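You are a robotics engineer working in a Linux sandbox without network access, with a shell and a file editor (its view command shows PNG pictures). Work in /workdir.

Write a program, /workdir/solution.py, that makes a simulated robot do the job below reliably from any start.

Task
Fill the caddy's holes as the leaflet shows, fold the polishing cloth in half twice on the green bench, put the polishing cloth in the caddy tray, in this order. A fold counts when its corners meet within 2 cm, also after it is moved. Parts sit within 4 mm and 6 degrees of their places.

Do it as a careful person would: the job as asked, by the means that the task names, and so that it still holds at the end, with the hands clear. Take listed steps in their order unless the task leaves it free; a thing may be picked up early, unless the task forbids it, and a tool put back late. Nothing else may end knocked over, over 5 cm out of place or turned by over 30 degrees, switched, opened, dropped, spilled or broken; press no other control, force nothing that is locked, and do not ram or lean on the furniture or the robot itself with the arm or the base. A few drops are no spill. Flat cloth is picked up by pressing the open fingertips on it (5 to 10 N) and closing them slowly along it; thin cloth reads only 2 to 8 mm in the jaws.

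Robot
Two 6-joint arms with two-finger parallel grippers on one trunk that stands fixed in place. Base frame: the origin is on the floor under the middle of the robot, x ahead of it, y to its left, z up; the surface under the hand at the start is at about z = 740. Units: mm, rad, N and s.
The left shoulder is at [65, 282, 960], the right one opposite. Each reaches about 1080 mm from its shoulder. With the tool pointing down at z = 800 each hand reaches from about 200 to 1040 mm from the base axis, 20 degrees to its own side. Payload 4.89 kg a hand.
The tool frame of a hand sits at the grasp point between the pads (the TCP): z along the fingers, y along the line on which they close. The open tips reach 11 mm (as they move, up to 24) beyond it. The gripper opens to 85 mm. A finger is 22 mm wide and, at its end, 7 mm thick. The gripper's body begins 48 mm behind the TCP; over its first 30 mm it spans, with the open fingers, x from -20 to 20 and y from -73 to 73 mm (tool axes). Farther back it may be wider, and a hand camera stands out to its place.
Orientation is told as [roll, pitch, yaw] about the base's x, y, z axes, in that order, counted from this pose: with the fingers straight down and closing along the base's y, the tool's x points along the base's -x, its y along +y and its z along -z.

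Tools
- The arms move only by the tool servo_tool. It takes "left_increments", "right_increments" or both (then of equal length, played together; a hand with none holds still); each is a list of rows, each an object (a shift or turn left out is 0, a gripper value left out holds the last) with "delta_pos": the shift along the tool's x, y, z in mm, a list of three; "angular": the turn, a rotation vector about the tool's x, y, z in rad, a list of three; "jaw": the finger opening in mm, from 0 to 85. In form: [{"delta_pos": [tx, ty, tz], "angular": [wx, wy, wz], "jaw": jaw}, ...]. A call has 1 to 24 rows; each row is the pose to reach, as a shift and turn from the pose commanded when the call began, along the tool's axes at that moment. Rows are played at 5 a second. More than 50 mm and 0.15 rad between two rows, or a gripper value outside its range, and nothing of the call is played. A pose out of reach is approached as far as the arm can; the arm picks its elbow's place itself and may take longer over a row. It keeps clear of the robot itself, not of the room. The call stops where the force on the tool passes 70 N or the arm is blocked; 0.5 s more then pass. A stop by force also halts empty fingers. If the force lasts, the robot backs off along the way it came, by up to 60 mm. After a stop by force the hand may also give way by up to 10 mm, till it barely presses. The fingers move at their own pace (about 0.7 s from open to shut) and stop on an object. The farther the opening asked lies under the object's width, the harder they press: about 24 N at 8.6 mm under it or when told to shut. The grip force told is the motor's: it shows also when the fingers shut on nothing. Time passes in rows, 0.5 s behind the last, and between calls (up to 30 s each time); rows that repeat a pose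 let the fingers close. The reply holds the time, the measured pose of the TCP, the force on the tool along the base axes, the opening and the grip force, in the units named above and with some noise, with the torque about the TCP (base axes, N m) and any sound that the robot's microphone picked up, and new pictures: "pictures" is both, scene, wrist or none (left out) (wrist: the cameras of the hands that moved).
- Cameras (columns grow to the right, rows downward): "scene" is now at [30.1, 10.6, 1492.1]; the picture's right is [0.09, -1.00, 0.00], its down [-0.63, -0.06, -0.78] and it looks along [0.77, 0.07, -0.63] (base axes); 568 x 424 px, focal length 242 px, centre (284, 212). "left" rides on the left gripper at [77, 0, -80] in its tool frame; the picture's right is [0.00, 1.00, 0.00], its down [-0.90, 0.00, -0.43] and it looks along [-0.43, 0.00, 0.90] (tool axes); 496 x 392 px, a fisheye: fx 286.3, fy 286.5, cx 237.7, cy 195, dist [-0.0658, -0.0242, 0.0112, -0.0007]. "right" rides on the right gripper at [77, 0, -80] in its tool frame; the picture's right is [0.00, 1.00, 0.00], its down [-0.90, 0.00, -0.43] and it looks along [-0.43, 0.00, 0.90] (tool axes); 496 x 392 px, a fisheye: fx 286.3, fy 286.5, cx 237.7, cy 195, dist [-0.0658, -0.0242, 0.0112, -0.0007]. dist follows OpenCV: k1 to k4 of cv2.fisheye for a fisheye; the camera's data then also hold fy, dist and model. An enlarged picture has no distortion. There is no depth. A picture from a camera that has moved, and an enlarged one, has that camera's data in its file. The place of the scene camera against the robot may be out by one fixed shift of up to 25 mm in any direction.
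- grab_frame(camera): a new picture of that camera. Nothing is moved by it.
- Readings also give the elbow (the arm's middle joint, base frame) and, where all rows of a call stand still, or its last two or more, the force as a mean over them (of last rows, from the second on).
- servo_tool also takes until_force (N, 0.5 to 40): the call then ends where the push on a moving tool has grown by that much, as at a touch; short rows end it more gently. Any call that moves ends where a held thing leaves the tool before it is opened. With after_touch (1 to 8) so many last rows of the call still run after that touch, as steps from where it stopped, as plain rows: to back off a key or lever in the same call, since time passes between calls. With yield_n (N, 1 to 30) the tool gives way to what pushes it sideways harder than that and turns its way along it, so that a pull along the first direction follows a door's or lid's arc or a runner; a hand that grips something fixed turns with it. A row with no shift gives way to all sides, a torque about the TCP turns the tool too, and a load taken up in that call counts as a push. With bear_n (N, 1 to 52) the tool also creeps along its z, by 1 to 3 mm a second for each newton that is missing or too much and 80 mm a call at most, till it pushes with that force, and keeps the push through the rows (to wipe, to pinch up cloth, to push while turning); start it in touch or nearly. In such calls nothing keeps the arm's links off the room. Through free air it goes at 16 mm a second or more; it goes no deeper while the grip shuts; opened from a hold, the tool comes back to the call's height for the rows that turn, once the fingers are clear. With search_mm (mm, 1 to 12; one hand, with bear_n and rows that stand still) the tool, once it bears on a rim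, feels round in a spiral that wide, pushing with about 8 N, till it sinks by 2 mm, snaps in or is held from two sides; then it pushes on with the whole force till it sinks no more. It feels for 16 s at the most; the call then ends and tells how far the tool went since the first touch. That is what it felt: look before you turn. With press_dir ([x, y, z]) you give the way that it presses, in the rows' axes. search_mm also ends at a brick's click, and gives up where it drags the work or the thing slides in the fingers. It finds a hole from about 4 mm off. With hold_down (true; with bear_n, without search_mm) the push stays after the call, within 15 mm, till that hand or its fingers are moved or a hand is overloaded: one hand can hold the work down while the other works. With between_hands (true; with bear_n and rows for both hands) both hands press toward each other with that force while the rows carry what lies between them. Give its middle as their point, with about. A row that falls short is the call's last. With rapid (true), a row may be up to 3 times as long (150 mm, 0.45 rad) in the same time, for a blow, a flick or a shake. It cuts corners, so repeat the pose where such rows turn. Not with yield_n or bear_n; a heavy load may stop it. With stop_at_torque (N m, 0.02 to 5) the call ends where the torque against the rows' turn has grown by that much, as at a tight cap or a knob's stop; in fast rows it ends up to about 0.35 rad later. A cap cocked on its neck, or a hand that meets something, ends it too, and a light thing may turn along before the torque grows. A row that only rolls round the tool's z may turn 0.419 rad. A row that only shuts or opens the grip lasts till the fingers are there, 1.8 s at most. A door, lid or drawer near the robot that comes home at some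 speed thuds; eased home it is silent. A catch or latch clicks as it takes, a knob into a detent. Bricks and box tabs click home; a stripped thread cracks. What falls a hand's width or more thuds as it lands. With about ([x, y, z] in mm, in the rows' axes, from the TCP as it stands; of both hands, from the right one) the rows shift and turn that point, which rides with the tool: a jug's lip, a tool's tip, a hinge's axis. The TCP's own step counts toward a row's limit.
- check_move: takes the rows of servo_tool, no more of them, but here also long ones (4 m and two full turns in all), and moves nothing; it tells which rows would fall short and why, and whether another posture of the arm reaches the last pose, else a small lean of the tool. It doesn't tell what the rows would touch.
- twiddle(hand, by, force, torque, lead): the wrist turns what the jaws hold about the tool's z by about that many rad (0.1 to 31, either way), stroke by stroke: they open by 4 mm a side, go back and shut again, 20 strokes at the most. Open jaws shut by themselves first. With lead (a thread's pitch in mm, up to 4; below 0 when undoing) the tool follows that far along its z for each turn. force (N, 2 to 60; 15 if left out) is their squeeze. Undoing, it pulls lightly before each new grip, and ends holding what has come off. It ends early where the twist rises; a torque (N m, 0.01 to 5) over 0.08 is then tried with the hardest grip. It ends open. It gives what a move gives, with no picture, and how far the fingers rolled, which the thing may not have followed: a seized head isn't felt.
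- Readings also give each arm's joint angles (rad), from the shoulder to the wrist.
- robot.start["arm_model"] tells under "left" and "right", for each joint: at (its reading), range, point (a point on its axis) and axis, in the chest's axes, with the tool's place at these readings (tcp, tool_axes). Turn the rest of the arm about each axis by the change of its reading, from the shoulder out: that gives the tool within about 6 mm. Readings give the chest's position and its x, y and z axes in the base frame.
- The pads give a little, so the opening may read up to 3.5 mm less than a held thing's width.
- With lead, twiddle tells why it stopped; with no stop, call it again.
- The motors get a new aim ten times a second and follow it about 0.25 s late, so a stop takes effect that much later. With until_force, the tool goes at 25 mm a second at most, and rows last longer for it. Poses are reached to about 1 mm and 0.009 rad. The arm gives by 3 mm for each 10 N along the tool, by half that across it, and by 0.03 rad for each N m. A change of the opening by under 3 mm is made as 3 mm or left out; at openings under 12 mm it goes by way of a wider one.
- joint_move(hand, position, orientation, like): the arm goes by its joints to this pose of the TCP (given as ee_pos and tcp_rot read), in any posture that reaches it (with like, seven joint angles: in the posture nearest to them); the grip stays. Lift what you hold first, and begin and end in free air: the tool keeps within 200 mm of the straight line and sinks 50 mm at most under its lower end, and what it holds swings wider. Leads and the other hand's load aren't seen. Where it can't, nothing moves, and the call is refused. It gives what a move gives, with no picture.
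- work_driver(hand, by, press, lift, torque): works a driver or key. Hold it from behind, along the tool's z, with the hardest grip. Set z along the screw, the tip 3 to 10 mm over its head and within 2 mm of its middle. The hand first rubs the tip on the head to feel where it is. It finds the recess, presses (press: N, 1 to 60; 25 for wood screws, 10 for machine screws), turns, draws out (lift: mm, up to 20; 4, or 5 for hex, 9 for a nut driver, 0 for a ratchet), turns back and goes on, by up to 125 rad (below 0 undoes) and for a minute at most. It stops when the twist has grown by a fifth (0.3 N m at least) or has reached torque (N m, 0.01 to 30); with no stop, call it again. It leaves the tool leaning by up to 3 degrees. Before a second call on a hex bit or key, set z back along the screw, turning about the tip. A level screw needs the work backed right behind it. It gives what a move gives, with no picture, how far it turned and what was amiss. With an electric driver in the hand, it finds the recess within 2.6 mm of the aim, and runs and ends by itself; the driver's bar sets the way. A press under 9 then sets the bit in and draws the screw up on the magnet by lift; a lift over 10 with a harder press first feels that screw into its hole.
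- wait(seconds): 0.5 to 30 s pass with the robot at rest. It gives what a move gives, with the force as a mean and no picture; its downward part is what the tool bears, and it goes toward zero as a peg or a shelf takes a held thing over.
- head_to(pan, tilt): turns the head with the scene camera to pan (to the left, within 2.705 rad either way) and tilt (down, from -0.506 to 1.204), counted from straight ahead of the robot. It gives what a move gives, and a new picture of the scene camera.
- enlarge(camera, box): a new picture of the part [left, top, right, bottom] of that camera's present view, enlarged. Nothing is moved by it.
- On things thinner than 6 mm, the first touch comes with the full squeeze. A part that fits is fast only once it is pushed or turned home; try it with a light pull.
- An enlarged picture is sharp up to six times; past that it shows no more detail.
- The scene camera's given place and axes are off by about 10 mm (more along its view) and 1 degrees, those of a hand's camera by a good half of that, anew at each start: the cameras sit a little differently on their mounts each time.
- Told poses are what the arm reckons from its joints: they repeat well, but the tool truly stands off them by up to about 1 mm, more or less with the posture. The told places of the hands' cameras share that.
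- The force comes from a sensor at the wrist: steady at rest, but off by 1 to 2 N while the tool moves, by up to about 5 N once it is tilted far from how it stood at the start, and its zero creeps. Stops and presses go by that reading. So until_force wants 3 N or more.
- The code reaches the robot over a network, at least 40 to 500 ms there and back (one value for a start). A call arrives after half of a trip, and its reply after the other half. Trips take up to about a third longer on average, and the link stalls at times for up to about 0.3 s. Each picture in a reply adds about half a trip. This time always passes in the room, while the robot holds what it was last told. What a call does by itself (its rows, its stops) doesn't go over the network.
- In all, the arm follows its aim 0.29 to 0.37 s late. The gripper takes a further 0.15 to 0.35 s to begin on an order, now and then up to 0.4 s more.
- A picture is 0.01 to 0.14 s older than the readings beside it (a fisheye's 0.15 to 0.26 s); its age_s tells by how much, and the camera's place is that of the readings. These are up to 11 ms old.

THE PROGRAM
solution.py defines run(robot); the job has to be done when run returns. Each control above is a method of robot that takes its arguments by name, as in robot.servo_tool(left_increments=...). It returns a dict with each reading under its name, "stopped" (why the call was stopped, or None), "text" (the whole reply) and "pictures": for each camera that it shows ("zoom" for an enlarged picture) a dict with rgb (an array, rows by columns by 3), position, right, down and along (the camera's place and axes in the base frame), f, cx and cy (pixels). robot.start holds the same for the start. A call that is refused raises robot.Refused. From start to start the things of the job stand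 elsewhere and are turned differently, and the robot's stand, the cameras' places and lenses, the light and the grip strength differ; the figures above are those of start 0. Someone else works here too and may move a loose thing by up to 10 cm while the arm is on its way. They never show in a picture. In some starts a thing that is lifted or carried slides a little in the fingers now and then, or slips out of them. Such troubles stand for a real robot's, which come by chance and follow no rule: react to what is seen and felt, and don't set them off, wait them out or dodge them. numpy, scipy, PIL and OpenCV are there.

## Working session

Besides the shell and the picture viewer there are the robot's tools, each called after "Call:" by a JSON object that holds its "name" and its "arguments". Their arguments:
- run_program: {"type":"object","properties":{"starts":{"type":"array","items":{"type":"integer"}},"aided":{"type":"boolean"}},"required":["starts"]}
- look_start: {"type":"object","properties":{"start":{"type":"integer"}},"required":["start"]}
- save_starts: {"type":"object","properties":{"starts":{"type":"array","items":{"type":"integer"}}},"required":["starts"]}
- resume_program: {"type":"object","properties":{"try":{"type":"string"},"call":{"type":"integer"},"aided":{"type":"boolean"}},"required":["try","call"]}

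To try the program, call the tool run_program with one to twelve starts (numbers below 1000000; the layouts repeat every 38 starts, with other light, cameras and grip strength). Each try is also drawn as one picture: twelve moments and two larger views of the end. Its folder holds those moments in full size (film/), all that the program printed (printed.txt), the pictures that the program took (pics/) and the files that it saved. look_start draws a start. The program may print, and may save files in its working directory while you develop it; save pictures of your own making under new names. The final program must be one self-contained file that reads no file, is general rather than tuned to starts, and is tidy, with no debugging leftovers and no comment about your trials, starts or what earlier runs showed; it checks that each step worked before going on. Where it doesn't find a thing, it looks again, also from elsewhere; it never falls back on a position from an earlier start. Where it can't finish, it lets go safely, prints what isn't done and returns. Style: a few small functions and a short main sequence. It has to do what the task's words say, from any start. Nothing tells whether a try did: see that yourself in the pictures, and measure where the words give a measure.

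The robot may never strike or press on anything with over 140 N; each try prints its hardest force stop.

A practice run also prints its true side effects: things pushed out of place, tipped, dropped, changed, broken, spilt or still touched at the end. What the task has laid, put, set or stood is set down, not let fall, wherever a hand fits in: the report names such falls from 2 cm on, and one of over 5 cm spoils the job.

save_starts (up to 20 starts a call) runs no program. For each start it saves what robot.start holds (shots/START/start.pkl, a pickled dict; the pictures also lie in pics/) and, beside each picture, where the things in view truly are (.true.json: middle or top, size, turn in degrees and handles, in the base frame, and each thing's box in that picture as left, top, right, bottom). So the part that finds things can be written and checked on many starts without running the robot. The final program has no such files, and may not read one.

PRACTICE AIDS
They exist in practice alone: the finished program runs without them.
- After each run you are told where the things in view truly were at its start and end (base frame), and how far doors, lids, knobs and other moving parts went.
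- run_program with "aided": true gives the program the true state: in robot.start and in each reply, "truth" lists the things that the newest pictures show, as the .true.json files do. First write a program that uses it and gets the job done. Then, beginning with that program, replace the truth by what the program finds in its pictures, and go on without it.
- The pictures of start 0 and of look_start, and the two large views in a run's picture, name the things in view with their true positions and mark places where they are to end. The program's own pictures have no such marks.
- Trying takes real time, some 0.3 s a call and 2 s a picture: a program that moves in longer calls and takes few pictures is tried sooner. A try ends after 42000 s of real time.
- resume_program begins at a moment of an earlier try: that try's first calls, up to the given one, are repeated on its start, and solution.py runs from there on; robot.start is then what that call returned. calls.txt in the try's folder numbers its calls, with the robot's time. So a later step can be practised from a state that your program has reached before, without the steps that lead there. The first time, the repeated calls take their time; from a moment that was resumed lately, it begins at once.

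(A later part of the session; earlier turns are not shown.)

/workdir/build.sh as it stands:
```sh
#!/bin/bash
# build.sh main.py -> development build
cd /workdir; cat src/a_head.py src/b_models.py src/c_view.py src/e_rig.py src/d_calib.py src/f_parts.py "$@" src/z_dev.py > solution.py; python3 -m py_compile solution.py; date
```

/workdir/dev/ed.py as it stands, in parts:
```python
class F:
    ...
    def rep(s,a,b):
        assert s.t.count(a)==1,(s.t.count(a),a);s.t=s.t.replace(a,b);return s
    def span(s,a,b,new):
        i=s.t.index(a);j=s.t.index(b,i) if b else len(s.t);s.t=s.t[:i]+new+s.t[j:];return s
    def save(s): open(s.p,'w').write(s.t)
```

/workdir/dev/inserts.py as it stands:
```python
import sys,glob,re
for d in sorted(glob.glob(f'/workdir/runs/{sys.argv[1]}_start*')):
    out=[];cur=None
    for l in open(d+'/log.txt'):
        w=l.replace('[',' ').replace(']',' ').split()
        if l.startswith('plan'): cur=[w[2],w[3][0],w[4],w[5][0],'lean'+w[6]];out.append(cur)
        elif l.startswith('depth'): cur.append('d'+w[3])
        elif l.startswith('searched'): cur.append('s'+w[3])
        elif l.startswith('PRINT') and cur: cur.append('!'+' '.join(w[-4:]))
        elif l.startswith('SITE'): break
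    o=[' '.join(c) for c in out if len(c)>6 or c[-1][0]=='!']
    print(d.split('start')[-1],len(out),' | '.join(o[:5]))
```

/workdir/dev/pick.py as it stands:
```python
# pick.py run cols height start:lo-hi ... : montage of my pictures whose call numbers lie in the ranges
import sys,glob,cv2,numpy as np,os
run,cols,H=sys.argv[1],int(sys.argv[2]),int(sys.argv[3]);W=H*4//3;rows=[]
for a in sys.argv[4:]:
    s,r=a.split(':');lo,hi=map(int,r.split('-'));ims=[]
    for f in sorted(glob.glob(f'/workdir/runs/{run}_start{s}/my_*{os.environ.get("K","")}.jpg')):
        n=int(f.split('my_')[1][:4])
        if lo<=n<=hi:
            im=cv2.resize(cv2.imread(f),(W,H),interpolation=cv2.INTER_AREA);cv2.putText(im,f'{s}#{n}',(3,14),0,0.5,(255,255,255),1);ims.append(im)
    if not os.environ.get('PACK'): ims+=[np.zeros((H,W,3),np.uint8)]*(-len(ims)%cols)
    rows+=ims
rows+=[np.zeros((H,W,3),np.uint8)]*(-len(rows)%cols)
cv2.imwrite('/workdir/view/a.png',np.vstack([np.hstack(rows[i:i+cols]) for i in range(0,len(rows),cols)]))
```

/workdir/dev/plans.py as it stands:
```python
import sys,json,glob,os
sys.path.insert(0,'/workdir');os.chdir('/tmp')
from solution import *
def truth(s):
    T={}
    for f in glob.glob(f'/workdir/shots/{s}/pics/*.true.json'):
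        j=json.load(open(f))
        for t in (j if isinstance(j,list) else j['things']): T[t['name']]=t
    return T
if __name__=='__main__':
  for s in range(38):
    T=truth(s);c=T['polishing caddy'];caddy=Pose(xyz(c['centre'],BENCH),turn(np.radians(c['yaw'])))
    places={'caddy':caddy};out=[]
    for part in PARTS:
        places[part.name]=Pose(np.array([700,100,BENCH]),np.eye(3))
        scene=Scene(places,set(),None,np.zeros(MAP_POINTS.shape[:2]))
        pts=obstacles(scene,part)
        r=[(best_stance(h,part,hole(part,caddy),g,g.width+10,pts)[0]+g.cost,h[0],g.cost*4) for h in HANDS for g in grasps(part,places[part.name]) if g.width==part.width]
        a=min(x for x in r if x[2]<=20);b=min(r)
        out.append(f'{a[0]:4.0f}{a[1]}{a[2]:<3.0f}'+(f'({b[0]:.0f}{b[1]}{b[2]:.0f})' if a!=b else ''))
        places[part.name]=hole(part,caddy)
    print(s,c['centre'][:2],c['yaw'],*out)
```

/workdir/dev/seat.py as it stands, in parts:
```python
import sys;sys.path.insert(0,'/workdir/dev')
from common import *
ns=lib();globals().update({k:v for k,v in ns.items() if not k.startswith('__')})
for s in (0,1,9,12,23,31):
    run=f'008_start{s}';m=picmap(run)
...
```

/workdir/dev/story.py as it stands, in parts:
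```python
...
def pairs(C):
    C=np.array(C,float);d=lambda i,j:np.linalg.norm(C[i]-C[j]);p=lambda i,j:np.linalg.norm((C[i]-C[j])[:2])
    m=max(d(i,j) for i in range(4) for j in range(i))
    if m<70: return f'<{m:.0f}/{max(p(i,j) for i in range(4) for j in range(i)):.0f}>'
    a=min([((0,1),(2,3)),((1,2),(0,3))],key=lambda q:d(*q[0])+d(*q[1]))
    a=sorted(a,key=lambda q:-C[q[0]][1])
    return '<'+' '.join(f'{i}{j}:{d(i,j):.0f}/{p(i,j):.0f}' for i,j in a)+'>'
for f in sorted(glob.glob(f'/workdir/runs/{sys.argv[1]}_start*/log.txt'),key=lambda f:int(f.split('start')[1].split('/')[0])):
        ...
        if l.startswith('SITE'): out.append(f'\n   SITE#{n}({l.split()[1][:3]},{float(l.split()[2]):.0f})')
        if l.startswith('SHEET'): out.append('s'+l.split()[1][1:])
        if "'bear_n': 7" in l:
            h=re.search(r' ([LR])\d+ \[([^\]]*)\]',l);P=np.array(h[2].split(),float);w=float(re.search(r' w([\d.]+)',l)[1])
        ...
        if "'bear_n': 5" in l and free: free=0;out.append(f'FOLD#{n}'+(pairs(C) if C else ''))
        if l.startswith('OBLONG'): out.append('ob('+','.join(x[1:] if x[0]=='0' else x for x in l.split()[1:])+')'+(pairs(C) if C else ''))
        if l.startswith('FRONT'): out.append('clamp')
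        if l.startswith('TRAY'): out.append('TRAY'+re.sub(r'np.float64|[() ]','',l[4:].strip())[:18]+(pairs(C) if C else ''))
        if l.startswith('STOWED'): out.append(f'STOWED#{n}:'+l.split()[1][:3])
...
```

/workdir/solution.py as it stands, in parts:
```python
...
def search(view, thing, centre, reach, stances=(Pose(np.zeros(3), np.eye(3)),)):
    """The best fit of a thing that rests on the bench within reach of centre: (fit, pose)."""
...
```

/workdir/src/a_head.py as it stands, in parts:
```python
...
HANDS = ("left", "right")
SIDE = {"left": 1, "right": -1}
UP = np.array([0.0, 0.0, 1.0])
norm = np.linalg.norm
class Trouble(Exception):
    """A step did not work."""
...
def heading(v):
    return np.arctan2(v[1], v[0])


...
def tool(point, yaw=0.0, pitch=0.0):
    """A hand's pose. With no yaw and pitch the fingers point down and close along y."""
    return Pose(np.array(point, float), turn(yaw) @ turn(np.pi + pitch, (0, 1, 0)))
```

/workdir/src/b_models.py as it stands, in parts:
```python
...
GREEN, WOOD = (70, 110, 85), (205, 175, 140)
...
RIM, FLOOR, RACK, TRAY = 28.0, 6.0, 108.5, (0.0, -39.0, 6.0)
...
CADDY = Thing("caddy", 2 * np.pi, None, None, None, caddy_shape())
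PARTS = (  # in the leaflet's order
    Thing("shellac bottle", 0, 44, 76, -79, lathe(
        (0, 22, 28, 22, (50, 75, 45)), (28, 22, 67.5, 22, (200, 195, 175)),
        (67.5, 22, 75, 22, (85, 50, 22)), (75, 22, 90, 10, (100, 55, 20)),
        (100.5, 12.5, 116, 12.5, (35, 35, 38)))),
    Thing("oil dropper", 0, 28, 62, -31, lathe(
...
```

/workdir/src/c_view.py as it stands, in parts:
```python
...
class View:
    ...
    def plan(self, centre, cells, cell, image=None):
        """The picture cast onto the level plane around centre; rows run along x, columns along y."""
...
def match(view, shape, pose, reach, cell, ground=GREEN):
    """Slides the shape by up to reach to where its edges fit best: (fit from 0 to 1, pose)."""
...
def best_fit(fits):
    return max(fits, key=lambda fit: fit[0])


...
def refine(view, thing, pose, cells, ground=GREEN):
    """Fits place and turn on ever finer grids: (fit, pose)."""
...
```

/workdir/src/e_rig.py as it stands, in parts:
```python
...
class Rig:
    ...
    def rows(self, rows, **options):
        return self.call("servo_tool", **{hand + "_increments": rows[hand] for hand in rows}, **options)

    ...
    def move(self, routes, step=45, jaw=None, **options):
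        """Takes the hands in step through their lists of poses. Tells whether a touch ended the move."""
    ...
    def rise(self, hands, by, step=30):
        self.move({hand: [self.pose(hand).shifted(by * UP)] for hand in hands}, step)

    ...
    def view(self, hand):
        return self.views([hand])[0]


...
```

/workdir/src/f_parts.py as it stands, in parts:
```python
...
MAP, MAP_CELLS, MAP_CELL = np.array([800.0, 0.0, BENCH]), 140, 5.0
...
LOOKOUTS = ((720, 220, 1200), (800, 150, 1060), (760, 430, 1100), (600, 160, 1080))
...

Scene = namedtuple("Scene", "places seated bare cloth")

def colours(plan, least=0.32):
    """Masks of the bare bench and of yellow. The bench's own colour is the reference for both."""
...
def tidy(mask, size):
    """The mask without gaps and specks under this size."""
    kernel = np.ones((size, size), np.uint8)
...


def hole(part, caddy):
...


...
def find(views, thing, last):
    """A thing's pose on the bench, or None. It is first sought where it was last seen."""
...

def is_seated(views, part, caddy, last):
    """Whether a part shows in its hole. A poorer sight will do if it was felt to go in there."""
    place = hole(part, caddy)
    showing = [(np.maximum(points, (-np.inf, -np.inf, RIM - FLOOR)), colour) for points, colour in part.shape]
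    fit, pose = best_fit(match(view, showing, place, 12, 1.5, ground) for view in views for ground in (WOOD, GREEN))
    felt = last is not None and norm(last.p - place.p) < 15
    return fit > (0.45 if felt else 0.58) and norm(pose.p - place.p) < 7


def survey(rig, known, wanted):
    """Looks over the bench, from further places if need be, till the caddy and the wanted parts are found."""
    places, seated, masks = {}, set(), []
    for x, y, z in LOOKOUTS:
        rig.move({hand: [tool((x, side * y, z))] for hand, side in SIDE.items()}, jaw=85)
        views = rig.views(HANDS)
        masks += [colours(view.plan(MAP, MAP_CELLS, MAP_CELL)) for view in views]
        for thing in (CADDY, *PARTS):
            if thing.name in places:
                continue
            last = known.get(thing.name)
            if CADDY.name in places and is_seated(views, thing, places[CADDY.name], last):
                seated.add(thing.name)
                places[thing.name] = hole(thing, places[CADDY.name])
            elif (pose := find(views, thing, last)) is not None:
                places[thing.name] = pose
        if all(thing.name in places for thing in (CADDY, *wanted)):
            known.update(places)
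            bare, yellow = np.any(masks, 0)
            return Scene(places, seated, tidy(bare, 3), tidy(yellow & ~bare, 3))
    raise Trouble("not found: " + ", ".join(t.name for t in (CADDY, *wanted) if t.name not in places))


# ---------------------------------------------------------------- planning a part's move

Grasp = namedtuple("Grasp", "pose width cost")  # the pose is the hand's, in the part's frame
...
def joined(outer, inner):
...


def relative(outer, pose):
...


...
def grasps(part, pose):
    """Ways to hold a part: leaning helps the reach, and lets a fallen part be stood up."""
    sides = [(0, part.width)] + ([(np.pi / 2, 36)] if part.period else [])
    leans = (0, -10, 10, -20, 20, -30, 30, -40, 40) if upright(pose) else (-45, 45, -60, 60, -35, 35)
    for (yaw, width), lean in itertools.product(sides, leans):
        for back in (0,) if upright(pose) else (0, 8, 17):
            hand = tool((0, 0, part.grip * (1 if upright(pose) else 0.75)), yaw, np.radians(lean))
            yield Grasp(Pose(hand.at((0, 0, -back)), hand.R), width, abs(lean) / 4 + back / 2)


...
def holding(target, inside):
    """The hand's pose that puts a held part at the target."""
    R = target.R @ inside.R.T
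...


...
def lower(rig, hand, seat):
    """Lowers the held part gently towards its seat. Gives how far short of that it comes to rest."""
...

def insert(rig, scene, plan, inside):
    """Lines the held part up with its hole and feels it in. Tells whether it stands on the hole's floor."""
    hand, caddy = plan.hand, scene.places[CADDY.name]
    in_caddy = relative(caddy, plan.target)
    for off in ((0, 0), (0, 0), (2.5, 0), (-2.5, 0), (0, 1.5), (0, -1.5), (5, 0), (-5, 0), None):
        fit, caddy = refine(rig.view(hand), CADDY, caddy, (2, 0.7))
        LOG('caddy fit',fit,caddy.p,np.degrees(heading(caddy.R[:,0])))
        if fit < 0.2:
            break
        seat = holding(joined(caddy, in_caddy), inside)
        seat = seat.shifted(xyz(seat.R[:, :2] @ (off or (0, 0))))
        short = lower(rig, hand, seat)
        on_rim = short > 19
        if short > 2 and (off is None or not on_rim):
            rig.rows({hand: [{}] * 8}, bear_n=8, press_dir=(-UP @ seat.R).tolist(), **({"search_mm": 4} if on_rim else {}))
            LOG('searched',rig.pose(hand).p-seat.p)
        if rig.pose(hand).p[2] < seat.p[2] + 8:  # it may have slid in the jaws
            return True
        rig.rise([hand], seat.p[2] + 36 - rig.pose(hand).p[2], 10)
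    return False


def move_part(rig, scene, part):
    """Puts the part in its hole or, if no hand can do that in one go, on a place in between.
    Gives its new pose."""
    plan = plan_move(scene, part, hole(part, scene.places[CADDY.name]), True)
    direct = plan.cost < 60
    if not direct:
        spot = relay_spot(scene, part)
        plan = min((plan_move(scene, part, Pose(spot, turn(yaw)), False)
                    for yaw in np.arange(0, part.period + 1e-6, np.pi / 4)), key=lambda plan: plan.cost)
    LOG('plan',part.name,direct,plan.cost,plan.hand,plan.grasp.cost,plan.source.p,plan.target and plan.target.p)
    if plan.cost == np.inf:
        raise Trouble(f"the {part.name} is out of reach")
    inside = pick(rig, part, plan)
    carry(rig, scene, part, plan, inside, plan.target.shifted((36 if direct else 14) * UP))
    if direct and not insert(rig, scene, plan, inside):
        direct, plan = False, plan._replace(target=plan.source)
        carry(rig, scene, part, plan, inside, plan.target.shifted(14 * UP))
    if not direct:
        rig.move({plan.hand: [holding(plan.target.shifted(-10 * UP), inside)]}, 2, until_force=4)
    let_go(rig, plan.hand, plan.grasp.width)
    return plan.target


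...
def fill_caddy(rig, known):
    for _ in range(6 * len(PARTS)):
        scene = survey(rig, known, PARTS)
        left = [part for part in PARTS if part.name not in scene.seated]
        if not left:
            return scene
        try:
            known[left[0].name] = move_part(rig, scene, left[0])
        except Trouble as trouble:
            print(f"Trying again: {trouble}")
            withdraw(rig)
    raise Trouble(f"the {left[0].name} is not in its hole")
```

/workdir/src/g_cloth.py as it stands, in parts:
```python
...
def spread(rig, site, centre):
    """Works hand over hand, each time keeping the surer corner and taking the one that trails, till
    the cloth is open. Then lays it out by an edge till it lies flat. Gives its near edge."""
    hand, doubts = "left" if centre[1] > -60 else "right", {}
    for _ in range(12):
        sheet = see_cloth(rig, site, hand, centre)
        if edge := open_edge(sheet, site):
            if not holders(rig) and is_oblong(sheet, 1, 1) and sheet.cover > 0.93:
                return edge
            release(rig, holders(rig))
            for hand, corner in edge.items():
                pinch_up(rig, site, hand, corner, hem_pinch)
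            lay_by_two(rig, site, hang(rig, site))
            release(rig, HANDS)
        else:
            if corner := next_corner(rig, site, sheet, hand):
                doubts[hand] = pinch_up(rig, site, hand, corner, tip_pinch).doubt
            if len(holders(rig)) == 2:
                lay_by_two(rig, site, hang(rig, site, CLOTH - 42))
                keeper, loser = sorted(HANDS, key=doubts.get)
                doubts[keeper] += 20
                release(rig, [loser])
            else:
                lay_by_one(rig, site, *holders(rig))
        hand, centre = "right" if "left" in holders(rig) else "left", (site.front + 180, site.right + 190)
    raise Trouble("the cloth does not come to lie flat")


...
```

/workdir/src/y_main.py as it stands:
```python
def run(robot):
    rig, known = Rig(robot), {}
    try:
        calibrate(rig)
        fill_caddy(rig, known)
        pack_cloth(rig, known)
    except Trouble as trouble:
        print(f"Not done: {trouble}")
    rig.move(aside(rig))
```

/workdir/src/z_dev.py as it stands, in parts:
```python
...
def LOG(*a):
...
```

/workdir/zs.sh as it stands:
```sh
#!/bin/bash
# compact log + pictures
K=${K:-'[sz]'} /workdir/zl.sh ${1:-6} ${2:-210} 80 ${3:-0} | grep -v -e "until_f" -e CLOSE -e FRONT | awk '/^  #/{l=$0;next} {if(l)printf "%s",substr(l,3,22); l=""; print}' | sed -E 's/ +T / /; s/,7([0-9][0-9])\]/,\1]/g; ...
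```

```bash
cd /workdir && python3 - <<'EOF'
s=open('dev/plans.py').read()
s="import sys;sys.path.insert(0,'/workdir/dev')\nfrom common import *\nglobals().update(lib('g_cloth'))\n"+s[s.index("if __name__"):].replace("if __name__=='__main__':","if 1:")
open('dev/plans.py','w').write(s)
EOF
python3 dev/plans.py
```

```text
0 [767.0, -276.0] -172.0    0r0      0r0      4r0      6r0  
1 [732.0, -385.0] -54.0    0r0      1r0      4r0      7r0  
2 [760.0, -164.0] -46.0    0r0      1r0      4r0      8r0  
3 [728.0, -328.0] -149.0    0r0      0r0      4r0      7r0  
4 [757.0, -415.0] 34.0    0r0      0r0      4r0      7r0  
5 [782.0, -483.0] -61.0    0r0      1r0      4r0      7r0  
6 [736.0, -304.0] -68.0    0r0      2r0      4r0      8r0  
7 [759.0, -244.0] -88.0    0r0      3r0      5r0     10r0  
8 [760.0, -347.0] -49.0    0r0      1r0      4r0      7r0  
9 [835.0, -493.0] 74.0    0r0      3r0      5r0     10r0  
10 [743.0, -98.0] 136.0    0r0      0l0      4l0      6l0  
11 [796.0, -263.0] 82.0    0r0      3r0      4r0      8l0  
12 [785.0, -68.0] 95.0    0l0      1l0      4l0      8l0  
13 [748.0, -189.0] 132.0    0r0      1r0      4l0      6l0  
14 [823.0, -288.0] -126.0    3r10     1r0      4r0      8r0  
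15 [807.0, -352.0] 70.0    0r0      2r0      4r0      9r0  
16 [789.0, -386.0] -110.0    0r0      2r0      4r0     10r0  
17 [784.0, -255.0] 89.0    0r0      3r0      4l0      8l0  
18 [825.0, -229.0] -11.0    0l0      0r0      4r0    230r10 
19 [856.0, -468.0] 162.0    0r0      0r0      4r0      6r0  
20 [799.0, -206.0] 52.0    0r0      0r0      4r0      7r0  
21 [769.0, -308.0] -95.0    0r0      3r0      5r0     10r0  
22 [786.0, -357.0] -43.0    0r0      1r0      4r0      7r0  
23 [785.0, -386.0] -113.0    0r0      2r0      4r0     10r0  
24 [776.0, -320.0] 6.0    0r0      0r0      4r0      6r0  
25 [846.0, -262.0] 3.0    0r0      0r0      4r0    229r10 
26 [811.0, -349.0] 92.0    0r0      3r0      5r0     11r0  
27 [785.0, -327.0] 10.0    0r0      0r0      4r0      6r0  
28 [749.0, -250.0] 160.0    0r0      0r0      4r0      6r0  
29 [744.0, -364.0] 39.0    0r0      0r0      4r0      7r0  
30 [780.0, -303.0] -15.0    0r0      0r0      4r0      6r0  
31 [864.0, -282.0] -170.0    3r10     0r0      4r0      6r0  
32 [764.0, -376.0] 92.0    0r0      2r0      5r0     10l10 
33 [817.0, -279.0] 28.0    0r0      0r0      4r0      6r0  
34 [756.0, -383.0] -75.0    0r0      2r0      4r0      8r0  
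35 [714.0, -274.0] -90.0    0r0      3r0      5r0     10r0  
36 [792.0, -283.0] 89.0    0r0      3r0      5r0      8l0  
37 [791.0, -441.0] -113.0    0r0      2r0      4r0     10r0  
```

```bash
cd /workdir && cp src/f_parts.py old/f_parts_v2.py && cp src/g_cloth.py old/g_cloth_v11.py && cat > /tmp/e.py <<'EOF'
import sys;sys.path.insert(0,'dev');from ed import F
f=F('f_parts.py')
f.rep('leans = (0, -10, 10, -20,','leans = (0, -4, 4, -10, 10, -20,')
f.span('def insert(','def move_part(','''def insert(rig, scene, plan, inside):
    """Lines the held part up with its hole and feels it in. Tells whether it stands on the hole's floor."""
    hand, caddy = plan.hand, scene.places[CADDY.name]
    fit, closer = refine(rig.view(hand), CADDY, caddy, (1.2, 0.7))
    LOG('caddy fit',fit,closer.p,np.degrees(heading(closer.R[:,0])))
    if fit < 0.2:
        return False
    for place in (closer, caddy, closer) if fit > 0.45 else (caddy, closer, caddy):
        seat = holding(joined(place, relative(caddy, plan.target)), inside)
        short = lower(rig, hand, seat)
        if short > 2:
            feeling = {"search_mm": 4} if short > 19 else {}
            rig.rows({hand: [{}] * 8}, bear_n=8, press_dir=(-UP @ seat.R).tolist(), **feeling)
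            LOG('searched',rig.pose(hand).p-seat.p)
        if rig.pose(hand).p[2] < seat.p[2] + 8:  # it may have slid in the jaws
            return True
        rig.rise([hand], seat.p[2] + 36 - rig.pose(hand).p[2], 10)
    return False


''')
f.span('def is_seated(','def survey(','''def locate(views, part, caddy, last):
    """A part's pose in its hole or on the bench, or None. If it was felt to go in, a poorer sight will do."""
    place = hole(part, caddy)
    showing = [(np.maximum(points, (-np.inf, -np.inf, RIM - FLOOR)), colour) for points, colour in part.shape]
    fit, pose = best_fit(match(view, showing, place, 12, 1.5, ground) for view in views for ground in (WOOD, GREEN))
    fit *= norm(pose.p - place.p) < 7
    if fit > 0.45 and last is not None and norm(last.p - place.p) < 15:
        return place
    pose = find(views, part, last)
    return place if fit > 0.58 and (pose is None or norm(pose.p - place.p) < 15) else pose


''')
f.span('def survey(','# ---------------------------------------------------------------- planning','''def survey(rig, known, wanted):
    """Looks over the bench, from further places if need be, till the caddy and the wanted parts are found."""
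    places, masks = {}, []
    for x, y, z in LOOKOUTS:
        rig.move({hand: [tool((x, side * y, z))] for hand, side in SIDE.items()}, jaw=85)
        views = rig.views(HANDS)
        masks += [colours(view.plan(MAP, MAP_CELLS, MAP_CELL)) for view in views]
        if not (caddy := places.get(CADDY.name) or find(views, CADDY, known.get(CADDY.name))):
            continue
        places[CADDY.name] = caddy
        for part in PARTS:
            if pose := places.get(part.name) or locate(views, part, caddy, known.get(part.name)):
                places[part.name] = pose
        if all(part.name in places for part in wanted):
            known.update(places)
            bare, yellow = np.any(masks, 0)
            return Scene(places, tidy(bare, 3), tidy(yellow & ~bare, 3))
    raise Trouble("not found: " + ", ".join(t.name for t in (CADDY, *wanted) if t.name not in places))


def is_seated(scene, part):
    return norm(scene.places[part.name].p - hole(part, scene.places[CADDY.name]).p) < 1


''')
f.rep('"places seated bare cloth"','"places bare cloth"')
f.rep('if part.name not in scene.seated]','if not is_seated(scene, part)]')
f.save()
EOF
cat dev/ed.py; python3 /tmp/e.py; sed -i 's/Scene(places,set(),None/Scene(places,None/' dev/plans.py; python3 dev/plans.py | grep -E "^(18|25|14|31) "; grep -n "^def " src/f_parts.py | sort -k2 | uniq -f1 -d
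```

```text
class F:
    def __init__(s,p): s.p='/workdir/src/'+p;s.t=open(s.p).read()
    def rep(s,a,b):
        assert s.t.count(a)==1,(s.t.count(a),a);s.t=s.t.replace(a,b);return s
    def span(s,a,b,new):
        i=s.t.index(a);j=s.t.index(b,i) if b else len(s.t);s.t=s.t[:i]+new+s.t[j:];return s
    def save(s): open(s.p,'w').write(s.t)
14 [823.0, -288.0] -126.0    1r4      1r0      4r0      8r0  
18 [825.0, -229.0] -11.0    0l0      0r0      4r0     11r4  
25 [846.0, -262.0] 3.0    0r0      0r0      4r0     11r4  
31 [864.0, -282.0] -170.0    1r4      0r0      4r0      6r0  
```

```bash
cd /workdir && cat >> src/z_dev.py <<'EOF'
def _traced(name):
    f=globals()[name]
    def g(*a,**k):
        LOG('ENTER',name,*[getattr(x,'__name__',x) for x in a if isinstance(x,str) or callable(x)])
        r=f(*a,**k);LOG('EXIT',name);return r
    globals()[name]=g
for _n in 'pinch_up lay_by_two lay_by_one first_fold second_fold stow slide_out clamp'.split(): _traced(_n)
EOF
cat > /tmp/e.py <<'EOF'
import sys;sys.path.insert(0,'dev');from ed import F
f=F('g_cloth.py').rep('sheet.cover > 0.93','sheet.cover > 0.9').save()
s=open('dev/story.py').read()
a=s.index("        if \"'bear_n': 7\" in l:");b=s.index("        if l.startswith('OBLONG')")
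s=s[:a]+'''        w=l.split()
        if l.startswith('ENTER pinch_up'): style=w[3][0]
        if "'bear_n': 7" in l:
            h=re.search(r' ([LR])\\d+ \\[([^\\]]*)\\]',l);P=np.array(h[2].split(),float);wd=float(re.search(r' w([\\d.]+)',l)[1])
            d=np.linalg.norm(np.array(C)[:,:2]-P[:2],axis=1) if C else np.array([99])
            out.append((h[1] if style=='h' else h[1].lower())+(str(d.argmin()) if d.min()<(45 if style=='h' else 24) else '?')+('x' if wd<0.7 else f'w{wd:.0f}' if wd>2.4 else ''))
        if l.startswith('SPAN'): out.append('sp'+w[1][:3])
        if l.startswith('ENTER lay_by_one'): out.append('one')
        if l.startswith('ENTER first_fold'): out.append(f'F1#{n}')
        if l.startswith('EXIT') and w[1] in('first_fold','second_fold','stow','slide_out'): out.append({'fi':'fold1','se':'fold2','st':'stow','sl':'slide'}[w[1][:2]]+(pairs(C) if C else ''))
'''+s[b:]
s=s.replace("out.append('ob('+','.join(x[1:] if x[0]=='0' else x for x in l.split()[1:])+')'+(pairs(C) if C else ''))","out.append('ob('+','.join(x[1:] if x[0]=='0' else x for x in (w[1],w[2],w[4]))+')')")
s=s.replace("        if l.startswith('FRONT'): out.append('clamp')\n","").replace("out.append('TRAY'+re.sub(r'np.float64|[() ]','',l[4:].strip())[:18]+(pairs(C) if C else ''))","out.append('TRAY'+re.sub(r'np.float64|[() ]','',l[4:].strip())[:16])")
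s=s.replace("f'<{m:.0f}/{max(p(i,j) for i in range(4) for j in range(i)):.0f}>'","f'<{m:.0f}>'").replace("f'{i}{j}:{d(i,j):.0f}/{p(i,j):.0f}'","f'{d(i,j):.0f}'")
s=s.replace("if l.startswith('SHEET'): out.append('s'+l.split()[1][1:])","if l.startswith('SHEET'): out.append('s'+l.split()[1].lstrip('0'))")
open('dev/story.py','w').write(s)
EOF
python3 /tmp/e.py; sed -i 's/-e CLOSE -e FRONT/-e CLOSE -e FRONT -e ENTER -e EXIT/' zs.sh; ./build.sh src/g_cloth.py src/y_main.py; python3 -m pyflakes solution.py 2>/dev/null | head; python3 -c "
import os;os.chdir('/tmp');import sys;sys.path.insert(0,'/workdir');import solution"
```

```text
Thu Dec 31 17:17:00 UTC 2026
```

Call:
{"name": "run_program", "arguments": {"starts": [5,18,22,24,26,28,29,30], "aided": true}}

```text
start 5: the program ran to its end; ended at 648 s after 268 calls; force stops 0; side effects: none; picture: runs/061_start5/film.png
truly, at the start (base frame, mm): polishing caddy middle [782.0, -483.0, 754.0], turned -61.0 degrees; shellac bottle middle [905.0, -194.0, 798.0], turned -20.0 degrees; oil dropper middle [737.0, -242.0, 791.0], turned -24.0 degrees; beeswax jar middle [755.0, -114.0, 767.0], turned -158.0 degrees; cork block middle [738.0, 207.0, 762.0], turned 136.0 degrees; polishing cloth middle [664.0, 19.0, 754.0], its own corners [[636.0, 133.0, 741.0], [706.0, 52.0, 741.0], [642.0, -95.0, 741.0], [620.0, -77.0, 741.0]], 29% lying open; green bench top [878.0, -120.0, 740.0], turned -90.0 degrees; caddy tray top [748.0, -502.0, 746.0], turned -61.0 degrees
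truly, at the end (base frame, mm): polishing caddy middle [782.0, -483.0, 754.0], turned -61.0 degrees; shellac bottle middle [839.0, -360.0, 804.0], turned -21.0 degrees; oil dropper middle [863.0, -404.0, 797.0], turned -70.0 degrees; beeswax jar middle [889.0, -452.0, 773.0], turned 171.0 degrees; cork block middle [918.0, -504.0, 768.0], turned 119.0 degrees; polishing cloth middle [580.0, 68.0, 739.0], its own corners [[574.0, 227.0, 748.0], [565.0, 227.0, 742.0], [520.0, -37.0, 686.0], [512.0, -35.0, 684.0]], 46% lying open; green bench top [878.0, -120.0, 740.0], turned -90.0 degrees; caddy tray top [748.0, -502.0, 746.0], turned -61.0 degrees
real 1708

start 18: the program ran to its end; ended at 963 s after 367 calls; force stops 0; side effects: none; picture: runs/061_start18/film.png
truly, at the start (base frame, mm): polishing caddy middle [825.0, -229.0, 754.0], turned -11.0 degrees; shellac bottle middle [635.0, -62.0, 798.0], turned -150.0 degrees; oil dropper middle [773.0, 85.0, 791.0], turned 130.0 degrees; beeswax jar middle [878.0, 44.0, 767.0], turned 39.0 degrees; cork block middle [876.0, 253.0, 762.0], turned -138.0 degrees; polishing cloth middle [649.0, 223.0, 760.0], its own corners [[610.0, 324.0, 741.0], [693.0, 234.0, 741.0], [606.0, 121.0, 741.0], [632.0, 142.0, 764.0]], 17% lying open; green bench top [878.0, 30.0, 740.0], turned -90.0 degrees; caddy tray top [817.0, -267.0, 746.0], turned -11.0 degrees
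truly, at the end (base frame, mm): polishing caddy middle [822.0, -231.0, 754.0], turned -11.0 degrees; shellac bottle middle [766.0, -109.0, 804.0], turned -146.0 degrees; oil dropper middle [813.0, -119.0, 797.0], turned 103.0 degrees; beeswax jar middle [866.0, -129.0, 773.0], turned 43.0 degrees; cork block middle [924.0, -139.0, 768.0], turned 169.0 degrees; polishing cloth middle [747.0, 191.0, 743.0], its own corners [[635.0, 345.0, 746.0], [825.0, 311.0, 745.0], [840.0, 34.0, 758.0], [593.0, 69.0, 741.0]], 82% lying open; green bench top [878.0, 30.0, 740.0], turned -90.0 degrees; caddy tray top [815.0, -269.0, 746.0], turned -11.0 degrees
real 2486

start 22: the program ran to its end; ended at 828 s after 343 calls; force stops 0; side effects: none; picture: runs/061_start22/film.png
truly, at the start (base frame, mm): polishing caddy middle [786.0, -357.0, 754.0], turned -43.0 degrees; shellac bottle middle [729.0, -122.0, 798.0], turned -142.0 degrees; oil dropper middle [790.0, 190.0, 791.0], turned -135.0 degrees; beeswax jar middle [923.0, -101.0, 767.0], turned -3.0 degrees; cork block middle [732.0, 317.0, 762.0], turned -10.0 degrees; polishing cloth middle [617.0, 166.0, 757.0], its own corners [[575.0, 263.0, 741.0], [660.0, 207.0, 741.0], [585.0, 37.0, 741.0], [644.0, 93.0, 757.0]], 21% lying open; green bench top [878.0, -20.0, 740.0], turned -90.0 degrees; caddy tray top [759.0, -385.0, 746.0], turned -43.0 degrees
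truly, at the end (base frame, mm): polishing caddy middle [786.0, -357.0, 754.0], turned -43.0 degrees; shellac bottle middle [803.0, -223.0, 804.0], turned -155.0 degrees; oil dropper middle [838.0, -256.0, 797.0], turned -89.0 degrees; beeswax jar middle [877.0, -294.0, 773.0], turned -31.0 degrees; cork block middle [920.0, -335.0, 768.0], turned -43.0 degrees; polishing cloth middle [760.0, -385.0, 750.0], its own corners [[756.0, -284.0, 754.0], [753.0, -286.0, 755.0], [768.0, -291.0, 747.0], [769.0, -295.0, 748.0]], 27% lying open; green bench top [878.0, -20.0, 740.0], turned -90.0 degrees; caddy tray top [759.0, -385.0, 746.0], turned -43.0 degrees
real 2401

start 24: the program ran to its end; ended at 1470 s after 582 calls; force stops 0; side effects: none; picture: runs/061_start24/film.png
truly, at the start (base frame, mm): polishing caddy middle [776.0, -320.0, 754.0], turned 6.0 degrees; shellac bottle middle [719.0, 57.0, 798.0], turned -32.0 degrees; oil dropper middle [853.0, -58.0, 791.0], turned 131.0 degrees; beeswax jar middle [824.0, 192.0, 767.0], turned -131.0 degrees; cork block middle [892.0, 455.0, 762.0], turned 45.0 degrees; polishing cloth middle [679.0, 256.0, 760.0], its own corners [[693.0, 352.0, 741.0], [738.0, 277.0, 741.0], [598.0, 171.0, 742.0], [614.0, 180.0, 750.0]], 22% lying open; green bench top [878.0, -20.0, 740.0], turned -90.0 degrees; caddy tray top [780.0, -359.0, 746.0], turned 6.0 degrees
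truly, at the end (base frame, mm): polishing caddy middle [775.0, -320.0, 754.0], turned 6.0 degrees; shellac bottle middle [686.0, -219.0, 804.0], turned -56.0 degrees; oil dropper middle [733.0, -215.0, 797.0], turned 122.0 degrees; beeswax jar middle [788.0, -209.0, 773.0], turned -139.0 degrees; cork block middle [846.0, -202.0, 768.0], turned 6.0 degrees; polishing cloth middle [745.0, 55.0, 742.0], its own corners [[610.0, -98.0, 742.0], [830.0, -72.0, 758.0], [858.0, 199.0, 764.0], [601.0, 195.0, 741.0]], 85% lying open; green bench top [878.0, -20.0, 740.0], turned -90.0 degrees; caddy tray top [780.0, -359.0, 746.0], turned 6.0 degrees
real 3930

start 26: the program ran to its end; ended at 829 s after 354 calls; force stops 0; side effects: none; picture: runs/061_start26/film.png
truly, at the start (base frame, mm): polishing caddy middle [811.0, -349.0, 754.0], turned 92.0 degrees; shellac bottle middle [758.0, -88.0, 798.0], turned 131.0 degrees; oil dropper middle [823.0, -9.0, 791.0], turned -168.0 degrees; beeswax jar middle [870.0, -120.0, 767.0], turned 129.0 degrees; cork block middle [891.0, 52.0, 762.0], turned -4.0 degrees; polishing cloth middle [654.0, 203.0, 759.0], its own corners [[609.0, 289.0, 741.0], [702.0, 227.0, 741.0], [632.0, 78.0, 741.0], [652.0, 110.0, 764.0]], 20% lying open; green bench top [878.0, -70.0, 740.0], turned -90.0 degrees; caddy tray top [850.0, -348.0, 746.0], turned 92.0 degrees
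truly, at the end (base frame, mm): polishing caddy middle [811.0, -349.0, 754.0], turned 92.0 degrees; shellac bottle middle [706.0, -432.0, 804.0], turned 103.0 degrees; oil dropper middle [704.0, -384.0, 797.0], turned 105.0 degrees; beeswax jar middle [700.0, -328.0, 773.0], turned 71.0 degrees; cork block middle [699.0, -271.0, 768.0], turned -88.0 degrees; polishing cloth middle [745.0, 62.0, 743.0], its own corners [[599.0, -79.0, 741.0], [612.0, 186.0, 748.0], [854.0, 197.0, 772.0], [810.0, -68.0, 750.0]], 82% lying open; green bench top [878.0, -70.0, 740.0], turned -90.0 degrees; caddy tray top [850.0, -348.0, 746.0], turned 92.0 degrees
real 2432

start 28: the program ran to its end; ended at 488 s after 204 calls; force stops 0; side effects: none; picture: runs/061_start28/film.png
truly, at the start (base frame, mm): polishing caddy middle [749.0, -250.0, 754.0], turned 160.0 degrees; shellac bottle middle [992.0, 289.0, 798.0], turned 69.0 degrees; oil dropper middle [831.0, -11.0, 791.0], turned -168.0 degrees; beeswax jar middle [763.0, 64.0, 767.0], turned -139.0 degrees; cork block middle [862.0, 278.0, 762.0], turned 11.0 degrees; polishing cloth middle [627.0, 310.0, 756.0], its own corners [[590.0, 394.0, 741.0], [680.0, 345.0, 743.0], [610.0, 181.0, 741.0], [623.0, 216.0, 741.0]], 23% lying open; green bench top [878.0, 30.0, 740.0], turned -90.0 degrees; caddy tray top [762.0, -213.0, 746.0], turned 160.0 degrees
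truly, at the end (base frame, mm): polishing caddy middle [748.0, -250.0, 754.0], turned 160.0 degrees; shellac bottle middle [785.0, -378.0, 804.0], turned 15.0 degrees; oil dropper middle [739.0, -362.0, 797.0], turned 172.0 degrees; beeswax jar middle [688.0, -344.0, 773.0], turned -176.0 degrees; cork block middle [633.0, -323.0, 768.0], turned -20.0 degrees; polishing cloth middle [759.0, 146.0, 743.0], its own corners [[866.0, -17.0, 762.0], [605.0, 61.0, 761.0], [676.0, 316.0, 750.0], [818.0, 242.0, 741.0]], 81% lying open; green bench top [878.0, 30.0, 740.0], turned -90.0 degrees; caddy tray top [761.0, -213.0, 746.0], turned 160.0 degrees
real 945

start 29: the program ran to its end; ended at 948 s after 369 calls; force stops 0; side effects: none; picture: runs/061_start29/film.png
truly, at the start (base frame, mm): polishing caddy middle [744.0, -364.0, 754.0], turned 39.0 degrees; shellac bottle middle [760.0, -54.0, 798.0], turned -98.0 degrees; oil dropper middle [837.0, 33.0, 791.0], turned -48.0 degrees; beeswax jar middle [829.0, 155.0, 767.0], turned -106.0 degrees; cork block middle [821.0, 254.0, 762.0], turned -146.0 degrees; polishing cloth middle [602.0, 160.0, 756.0], its own corners [[581.0, 256.0, 741.0], [652.0, 174.0, 741.0], [565.0, 38.0, 741.0], [561.0, 62.0, 741.0]], 27% lying open; green bench top [878.0, -20.0, 740.0], turned -90.0 degrees; caddy tray top [769.0, -394.0, 746.0], turned 39.0 degrees
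truly, at the end (base frame, mm): polishing caddy middle [736.0, -362.0, 754.0], turned 39.0 degrees; shellac bottle middle [607.0, -327.0, 804.0], turned -120.0 degrees; oil dropper middle [644.0, -297.0, 797.0], turned -39.0 degrees; beeswax jar middle [687.0, -263.0, 773.0], turned 172.0 degrees; cork block middle [733.0, -225.0, 768.0], turned -141.0 degrees; polishing cloth middle [751.0, 77.0, 744.0], its own corners [[863.0, -78.0, 762.0], [613.0, -49.0, 765.0], [635.0, 229.0, 745.0], [853.0, 187.0, 760.0]], 81% lying open; green bench top [878.0, -20.0, 740.0], turned -90.0 degrees; caddy tray top [761.0, -392.0, 746.0], turned 39.0 degrees
real 2413

start 30: the program ran to its end; ended at 702 s after 285 calls; force stops 0; side effects: none; picture: runs/061_start30/film.png
truly, at the start (base frame, mm): polishing caddy middle [780.0, -303.0, 754.0], turned -15.0 degrees; shellac bottle middle [940.0, 145.0, 798.0], turned 35.0 degrees; oil dropper middle [800.0, -84.0, 791.0], turned 137.0 degrees; beeswax jar middle [948.0, 409.0, 767.0], turned -144.0 degrees; cork block middle [826.0, 326.0, 762.0], turned -10.0 degrees; polishing cloth middle [720.0, 165.0, 758.0], its own corners [[659.0, 252.0, 741.0], [749.0, 212.0, 742.0], [688.0, 70.0, 741.0], [741.0, 72.0, 756.0]], 21% lying open; green bench top [928.0, 30.0, 740.0], turned -90.0 degrees; caddy tray top [770.0, -340.0, 746.0], turned -15.0 degrees
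truly, at the end (base frame, mm): polishing caddy middle [780.0, -302.0, 754.0], turned -15.0 degrees; shellac bottle middle [732.0, -176.0, 804.0], turned 14.0 degrees; oil dropper middle [779.0, -189.0, 797.0], turned 121.0 degrees; beeswax jar middle [832.0, -204.0, 773.0], turned 167.0 degrees; cork block middle [888.0, -220.0, 768.0], turned -15.0 degrees; polishing cloth middle [771.0, -339.0, 753.0], its own corners [[715.0, -266.0, 747.0], [737.0, -295.0, 748.0], [711.0, -254.0, 752.0], [715.0, -252.0, 753.0]], 25% lying open; green bench top [928.0, 30.0, 740.0], turned -90.0 degrees; caddy tray top [770.0, -340.0, 746.0], turned -15.0 degrees
real 1753
```

```bash
cd /workdir; python3 dev/story.py 061; python3 dev/inserts.py 061
```

```text
5: 
   SITE#101(526,-90) s.28 l0 one s.4 r2 s.41 r1x [#135 stopped in row 3 (right hand): the held thing left the tool; the comma] 
   SITE#139(526,-90) s.42 l1x l1 one s.45 r3 s.39 r2 sp255 s.91 L? R? s.88 ob(.93,1.0,.94) L? R? s.97 ob(1.0,1.0,.96) F1#228 L? R? fold1<12 10> slide<11 15> [#265 stopped in row 2 (left hand): the held thing left the tool; the comman] [#267 Not done: the cloth does not lie folded in the tray]
18: 
   SITE#102(531,23) s.15 l0 one s.41 r3 s.82 L? R? s.84 ob(.86,1.01,.96) L?w2 R?w8 s.87 ob(.92,1.0,.94) L? R? s.85 ob(.91,1.01,.92) L?w4 R? s.87 ob(.93,1.0,.94) L?w4 R?w4 s.83 ob(.86,1.01,.96) L? R? s.87 ob(.92,1.0,.94) L?w5 R?w4 s.73 ob(.85,.92,.94) L0 R? s.77 ob(.89,.91,.96) L1 R? s.73 ob(.85,.91,.94) L0w3 R? [#330 the cloth does not come to lie flat] 
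   SITE#334(531,23) s.87 ob(.92,1.0,.95) L?w3 R?w2 s.85 ob(.9,1.02,.92) L? [#364 a corner of the cloth is not where it should be] [#366 Not done: the cloth does not lie folded in the tray]
22: 
   SITE#102(531,-90) s.19 l2w30 l2 one s.28 r1x [#123 stopped in row 3 (right hand): the held thing left the tool; the comma] 
   SITE#127(531,-90) s.29 l1 one s.45 r? s.45 r2 sp254 s.65 r? sp254 s.52 l? s.33 r1w10 sp254 s.68 L? R? s.8 ob(.88,1.0,.91) L?w5 R? s.97 ob(1.0,1.0,.97) F1#255 L?w5 R?w3 fold1<6 5> slide<7 7> s.48 ob(.51,1.03,.92) R? fold2<18> s.25 ob(.5,.55,.92) slide<20> TRAY2.8,315,0,0.55,1 stow<20> s.27 STOWED#342:86. ob(.51,.55,.94)
24: (thud#58) [#58 stopped in row 8 (left hand): the held thing left the tool; the comman] 
   SITE#118(526,-87) s.2 l2 one s.37 r0 s.46 r1x r1 s.78 L?w8 R? s.89 ob(.91,1.02,.96) L?w4 R? s.87 ob(.91,1.01,.95) L? R? s.86 ob(.94,1.0,.91) L2 R1 s.88 ob(.95,1.01,.92) L? R? s.86 ob(.9,1.01,.95) L2 R? s.87 ob(.92,1.0,.94) L? R0 s.87 ob(.95,1.01,.9) L2 R?w3 s.86 ob(.9,1.0,.95) L3 [#335 a corner of the cloth is not where it should be] 
   SITE#339(526,-88) s.85 ob(.89,1.01,.94) L3 R0 s.87 ob(.91,1.0,.96) L2w4 R1w4 s.86 ob(.9,1.0,.96) L3 R? s.87 ob(.91,1.0,.95) L2 R? s.88 ob(.93,1.0,.95) L3 R? s.87 ob(.92,1.0,.95) L2 R1w4 s.88 ob(.93,1.0,.94) L3 R0 s.88 ob(.94,1.0,.94) L2w4 R?w4 s.86 ob(.9,1.0,.96) L? R? s.86 ob(.9,1.01,.95) L2 R? s.87 ob(.9,1.0,.96) L? R? s.86 ob(.92,1.0,.93) L? R? [#579 the cloth does not come to lie flat] [#581 Not done: the cloth does not lie folded in the tray]
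26: 
   SITE#86(526,-90) s.19 l0w32 l0 one s.39 r?w4 s.42 r1x r1 sp254 s.5 l2 sp254 s.62 r3w36 r3w30 r3 sp255 s.75 L1 R?w3 s.84 ob(.92,1.0,.92) L? R? s.83 ob(.85,1.0,.97) L? R0 s.87 ob(.91,1.02,.95) L? R? s.86 ob(.9,1.0,.96) L? R? s.85 ob(.93,1.0,.92) L? R? s.84 ob(.88,1.0,.95) L? [#297 a corner of the cloth is not where it should be] 
   SITE#301(526,-90) s.81 ob(.86,1.01,.94) L?w6 R? s.85 ob(.94,1.01,.89) L? R? s.85 ob(.9,1.01,.94) L? [#351 a corner of the cloth is not where it should be] [#353 Not done: the cloth does not lie folded in the tray]
28: 
   SITE#101(526,-20) s.21 l0 one s.49 r? s.4 r1 sp254 s.6 l2 s.83 L?w5 R0 s.83 ob(.93,1.01,.88) L?w3 [#187 a corner of the cloth is not where it should be] 
   SITE#191(526,-20) s.81 ob(.99,.99,.82) L2 [#201 a corner of the cloth is not where it should be] [#203 Not done: the cloth does not lie folded in the tray]
29: [#52 the beeswax jar is not where it was] 
   SITE#146(531,-90) s.27 l? one s.31 r2 s.36 l1 sp254 s.87 L0w7 R3 s.95 ob(1.0,1.0,.95) F1#210 L? R?w4 fold1<12 8> slide<12 16> s.48 ob(.5,1.03,.93) R?w4 fold2<28> s.27 ob(.53,.53,.93) slide<29> TRAY3.8,315,0,0.4,12 stow<9 72> s.35 STOWED#297:151 [#297 the cloth does not lie within the tray] 
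   SITE#301(531,-90) s.35 r3 one s.35 l1 sp254 s.39 r0w8 sp254 s.7 l3w4 s.82 L? [#366 a corner of the cloth is not where it should be] [#368 Not done: the cloth does not lie folded in the tray]
30: [#73 stopped in row 8 (right hand): the held thing left the tool; the comma] 
   SITE#133(576,-44) s.2 l0 one s.45 r2 s.37 l1 s.81 L0 R?w4 s.95 ob(1.0,1.0,.95) F1#196 L? R? fold1<38 12> slide<38 22> s.48 ob(.51,1.01,.93) R?w3 fold2<48> s.25 ob(.52,.52,.95) slide<47> TRAY2.5,315,0,0.4,11 stow<49> s.26 STOWED#284:93. ob(.51,.53,.94)
18 5 block T 15.41 r lean1.0 d21.9 s-0.4
22 5 block T 11.61 r lean0.0 d21.7 s-0.1
24 6 jar T 10.15 l lean5.0 !now the measured one | block T 8.33 r lean0.0 d22.2 s0.1
26 4 
28 5 jar T 3.72 r lean0.0 d23.9 s4.7 | block T 9.53 l lean2.5 d24.4 s3.1
29 7 jar T 9.61 l lean2.5 !not where it was | jar T 9.32 l lean2.5 d21.9 s20.5 d19.8 s8.4 d15.4 s15.4 | jar T 9.05 l lean2.5 d20.6 s-1.2 | block T 9.09 r lean0.0 d22.1 s-0.4
30 7 bottle T 2.53 l lean2.5 d5. s4.9 | jar T 3.79 r lean0.0 !now the measured one | block T 10.53 r lean0.0 d22. s0.1
5 5 
```

```bash
cd /workdir && PACK=1 K='[sz]' python3 dev/pick.py 061 6 200 24:160-270 26:200-260 5:185-230
```

```text
(no output)
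```

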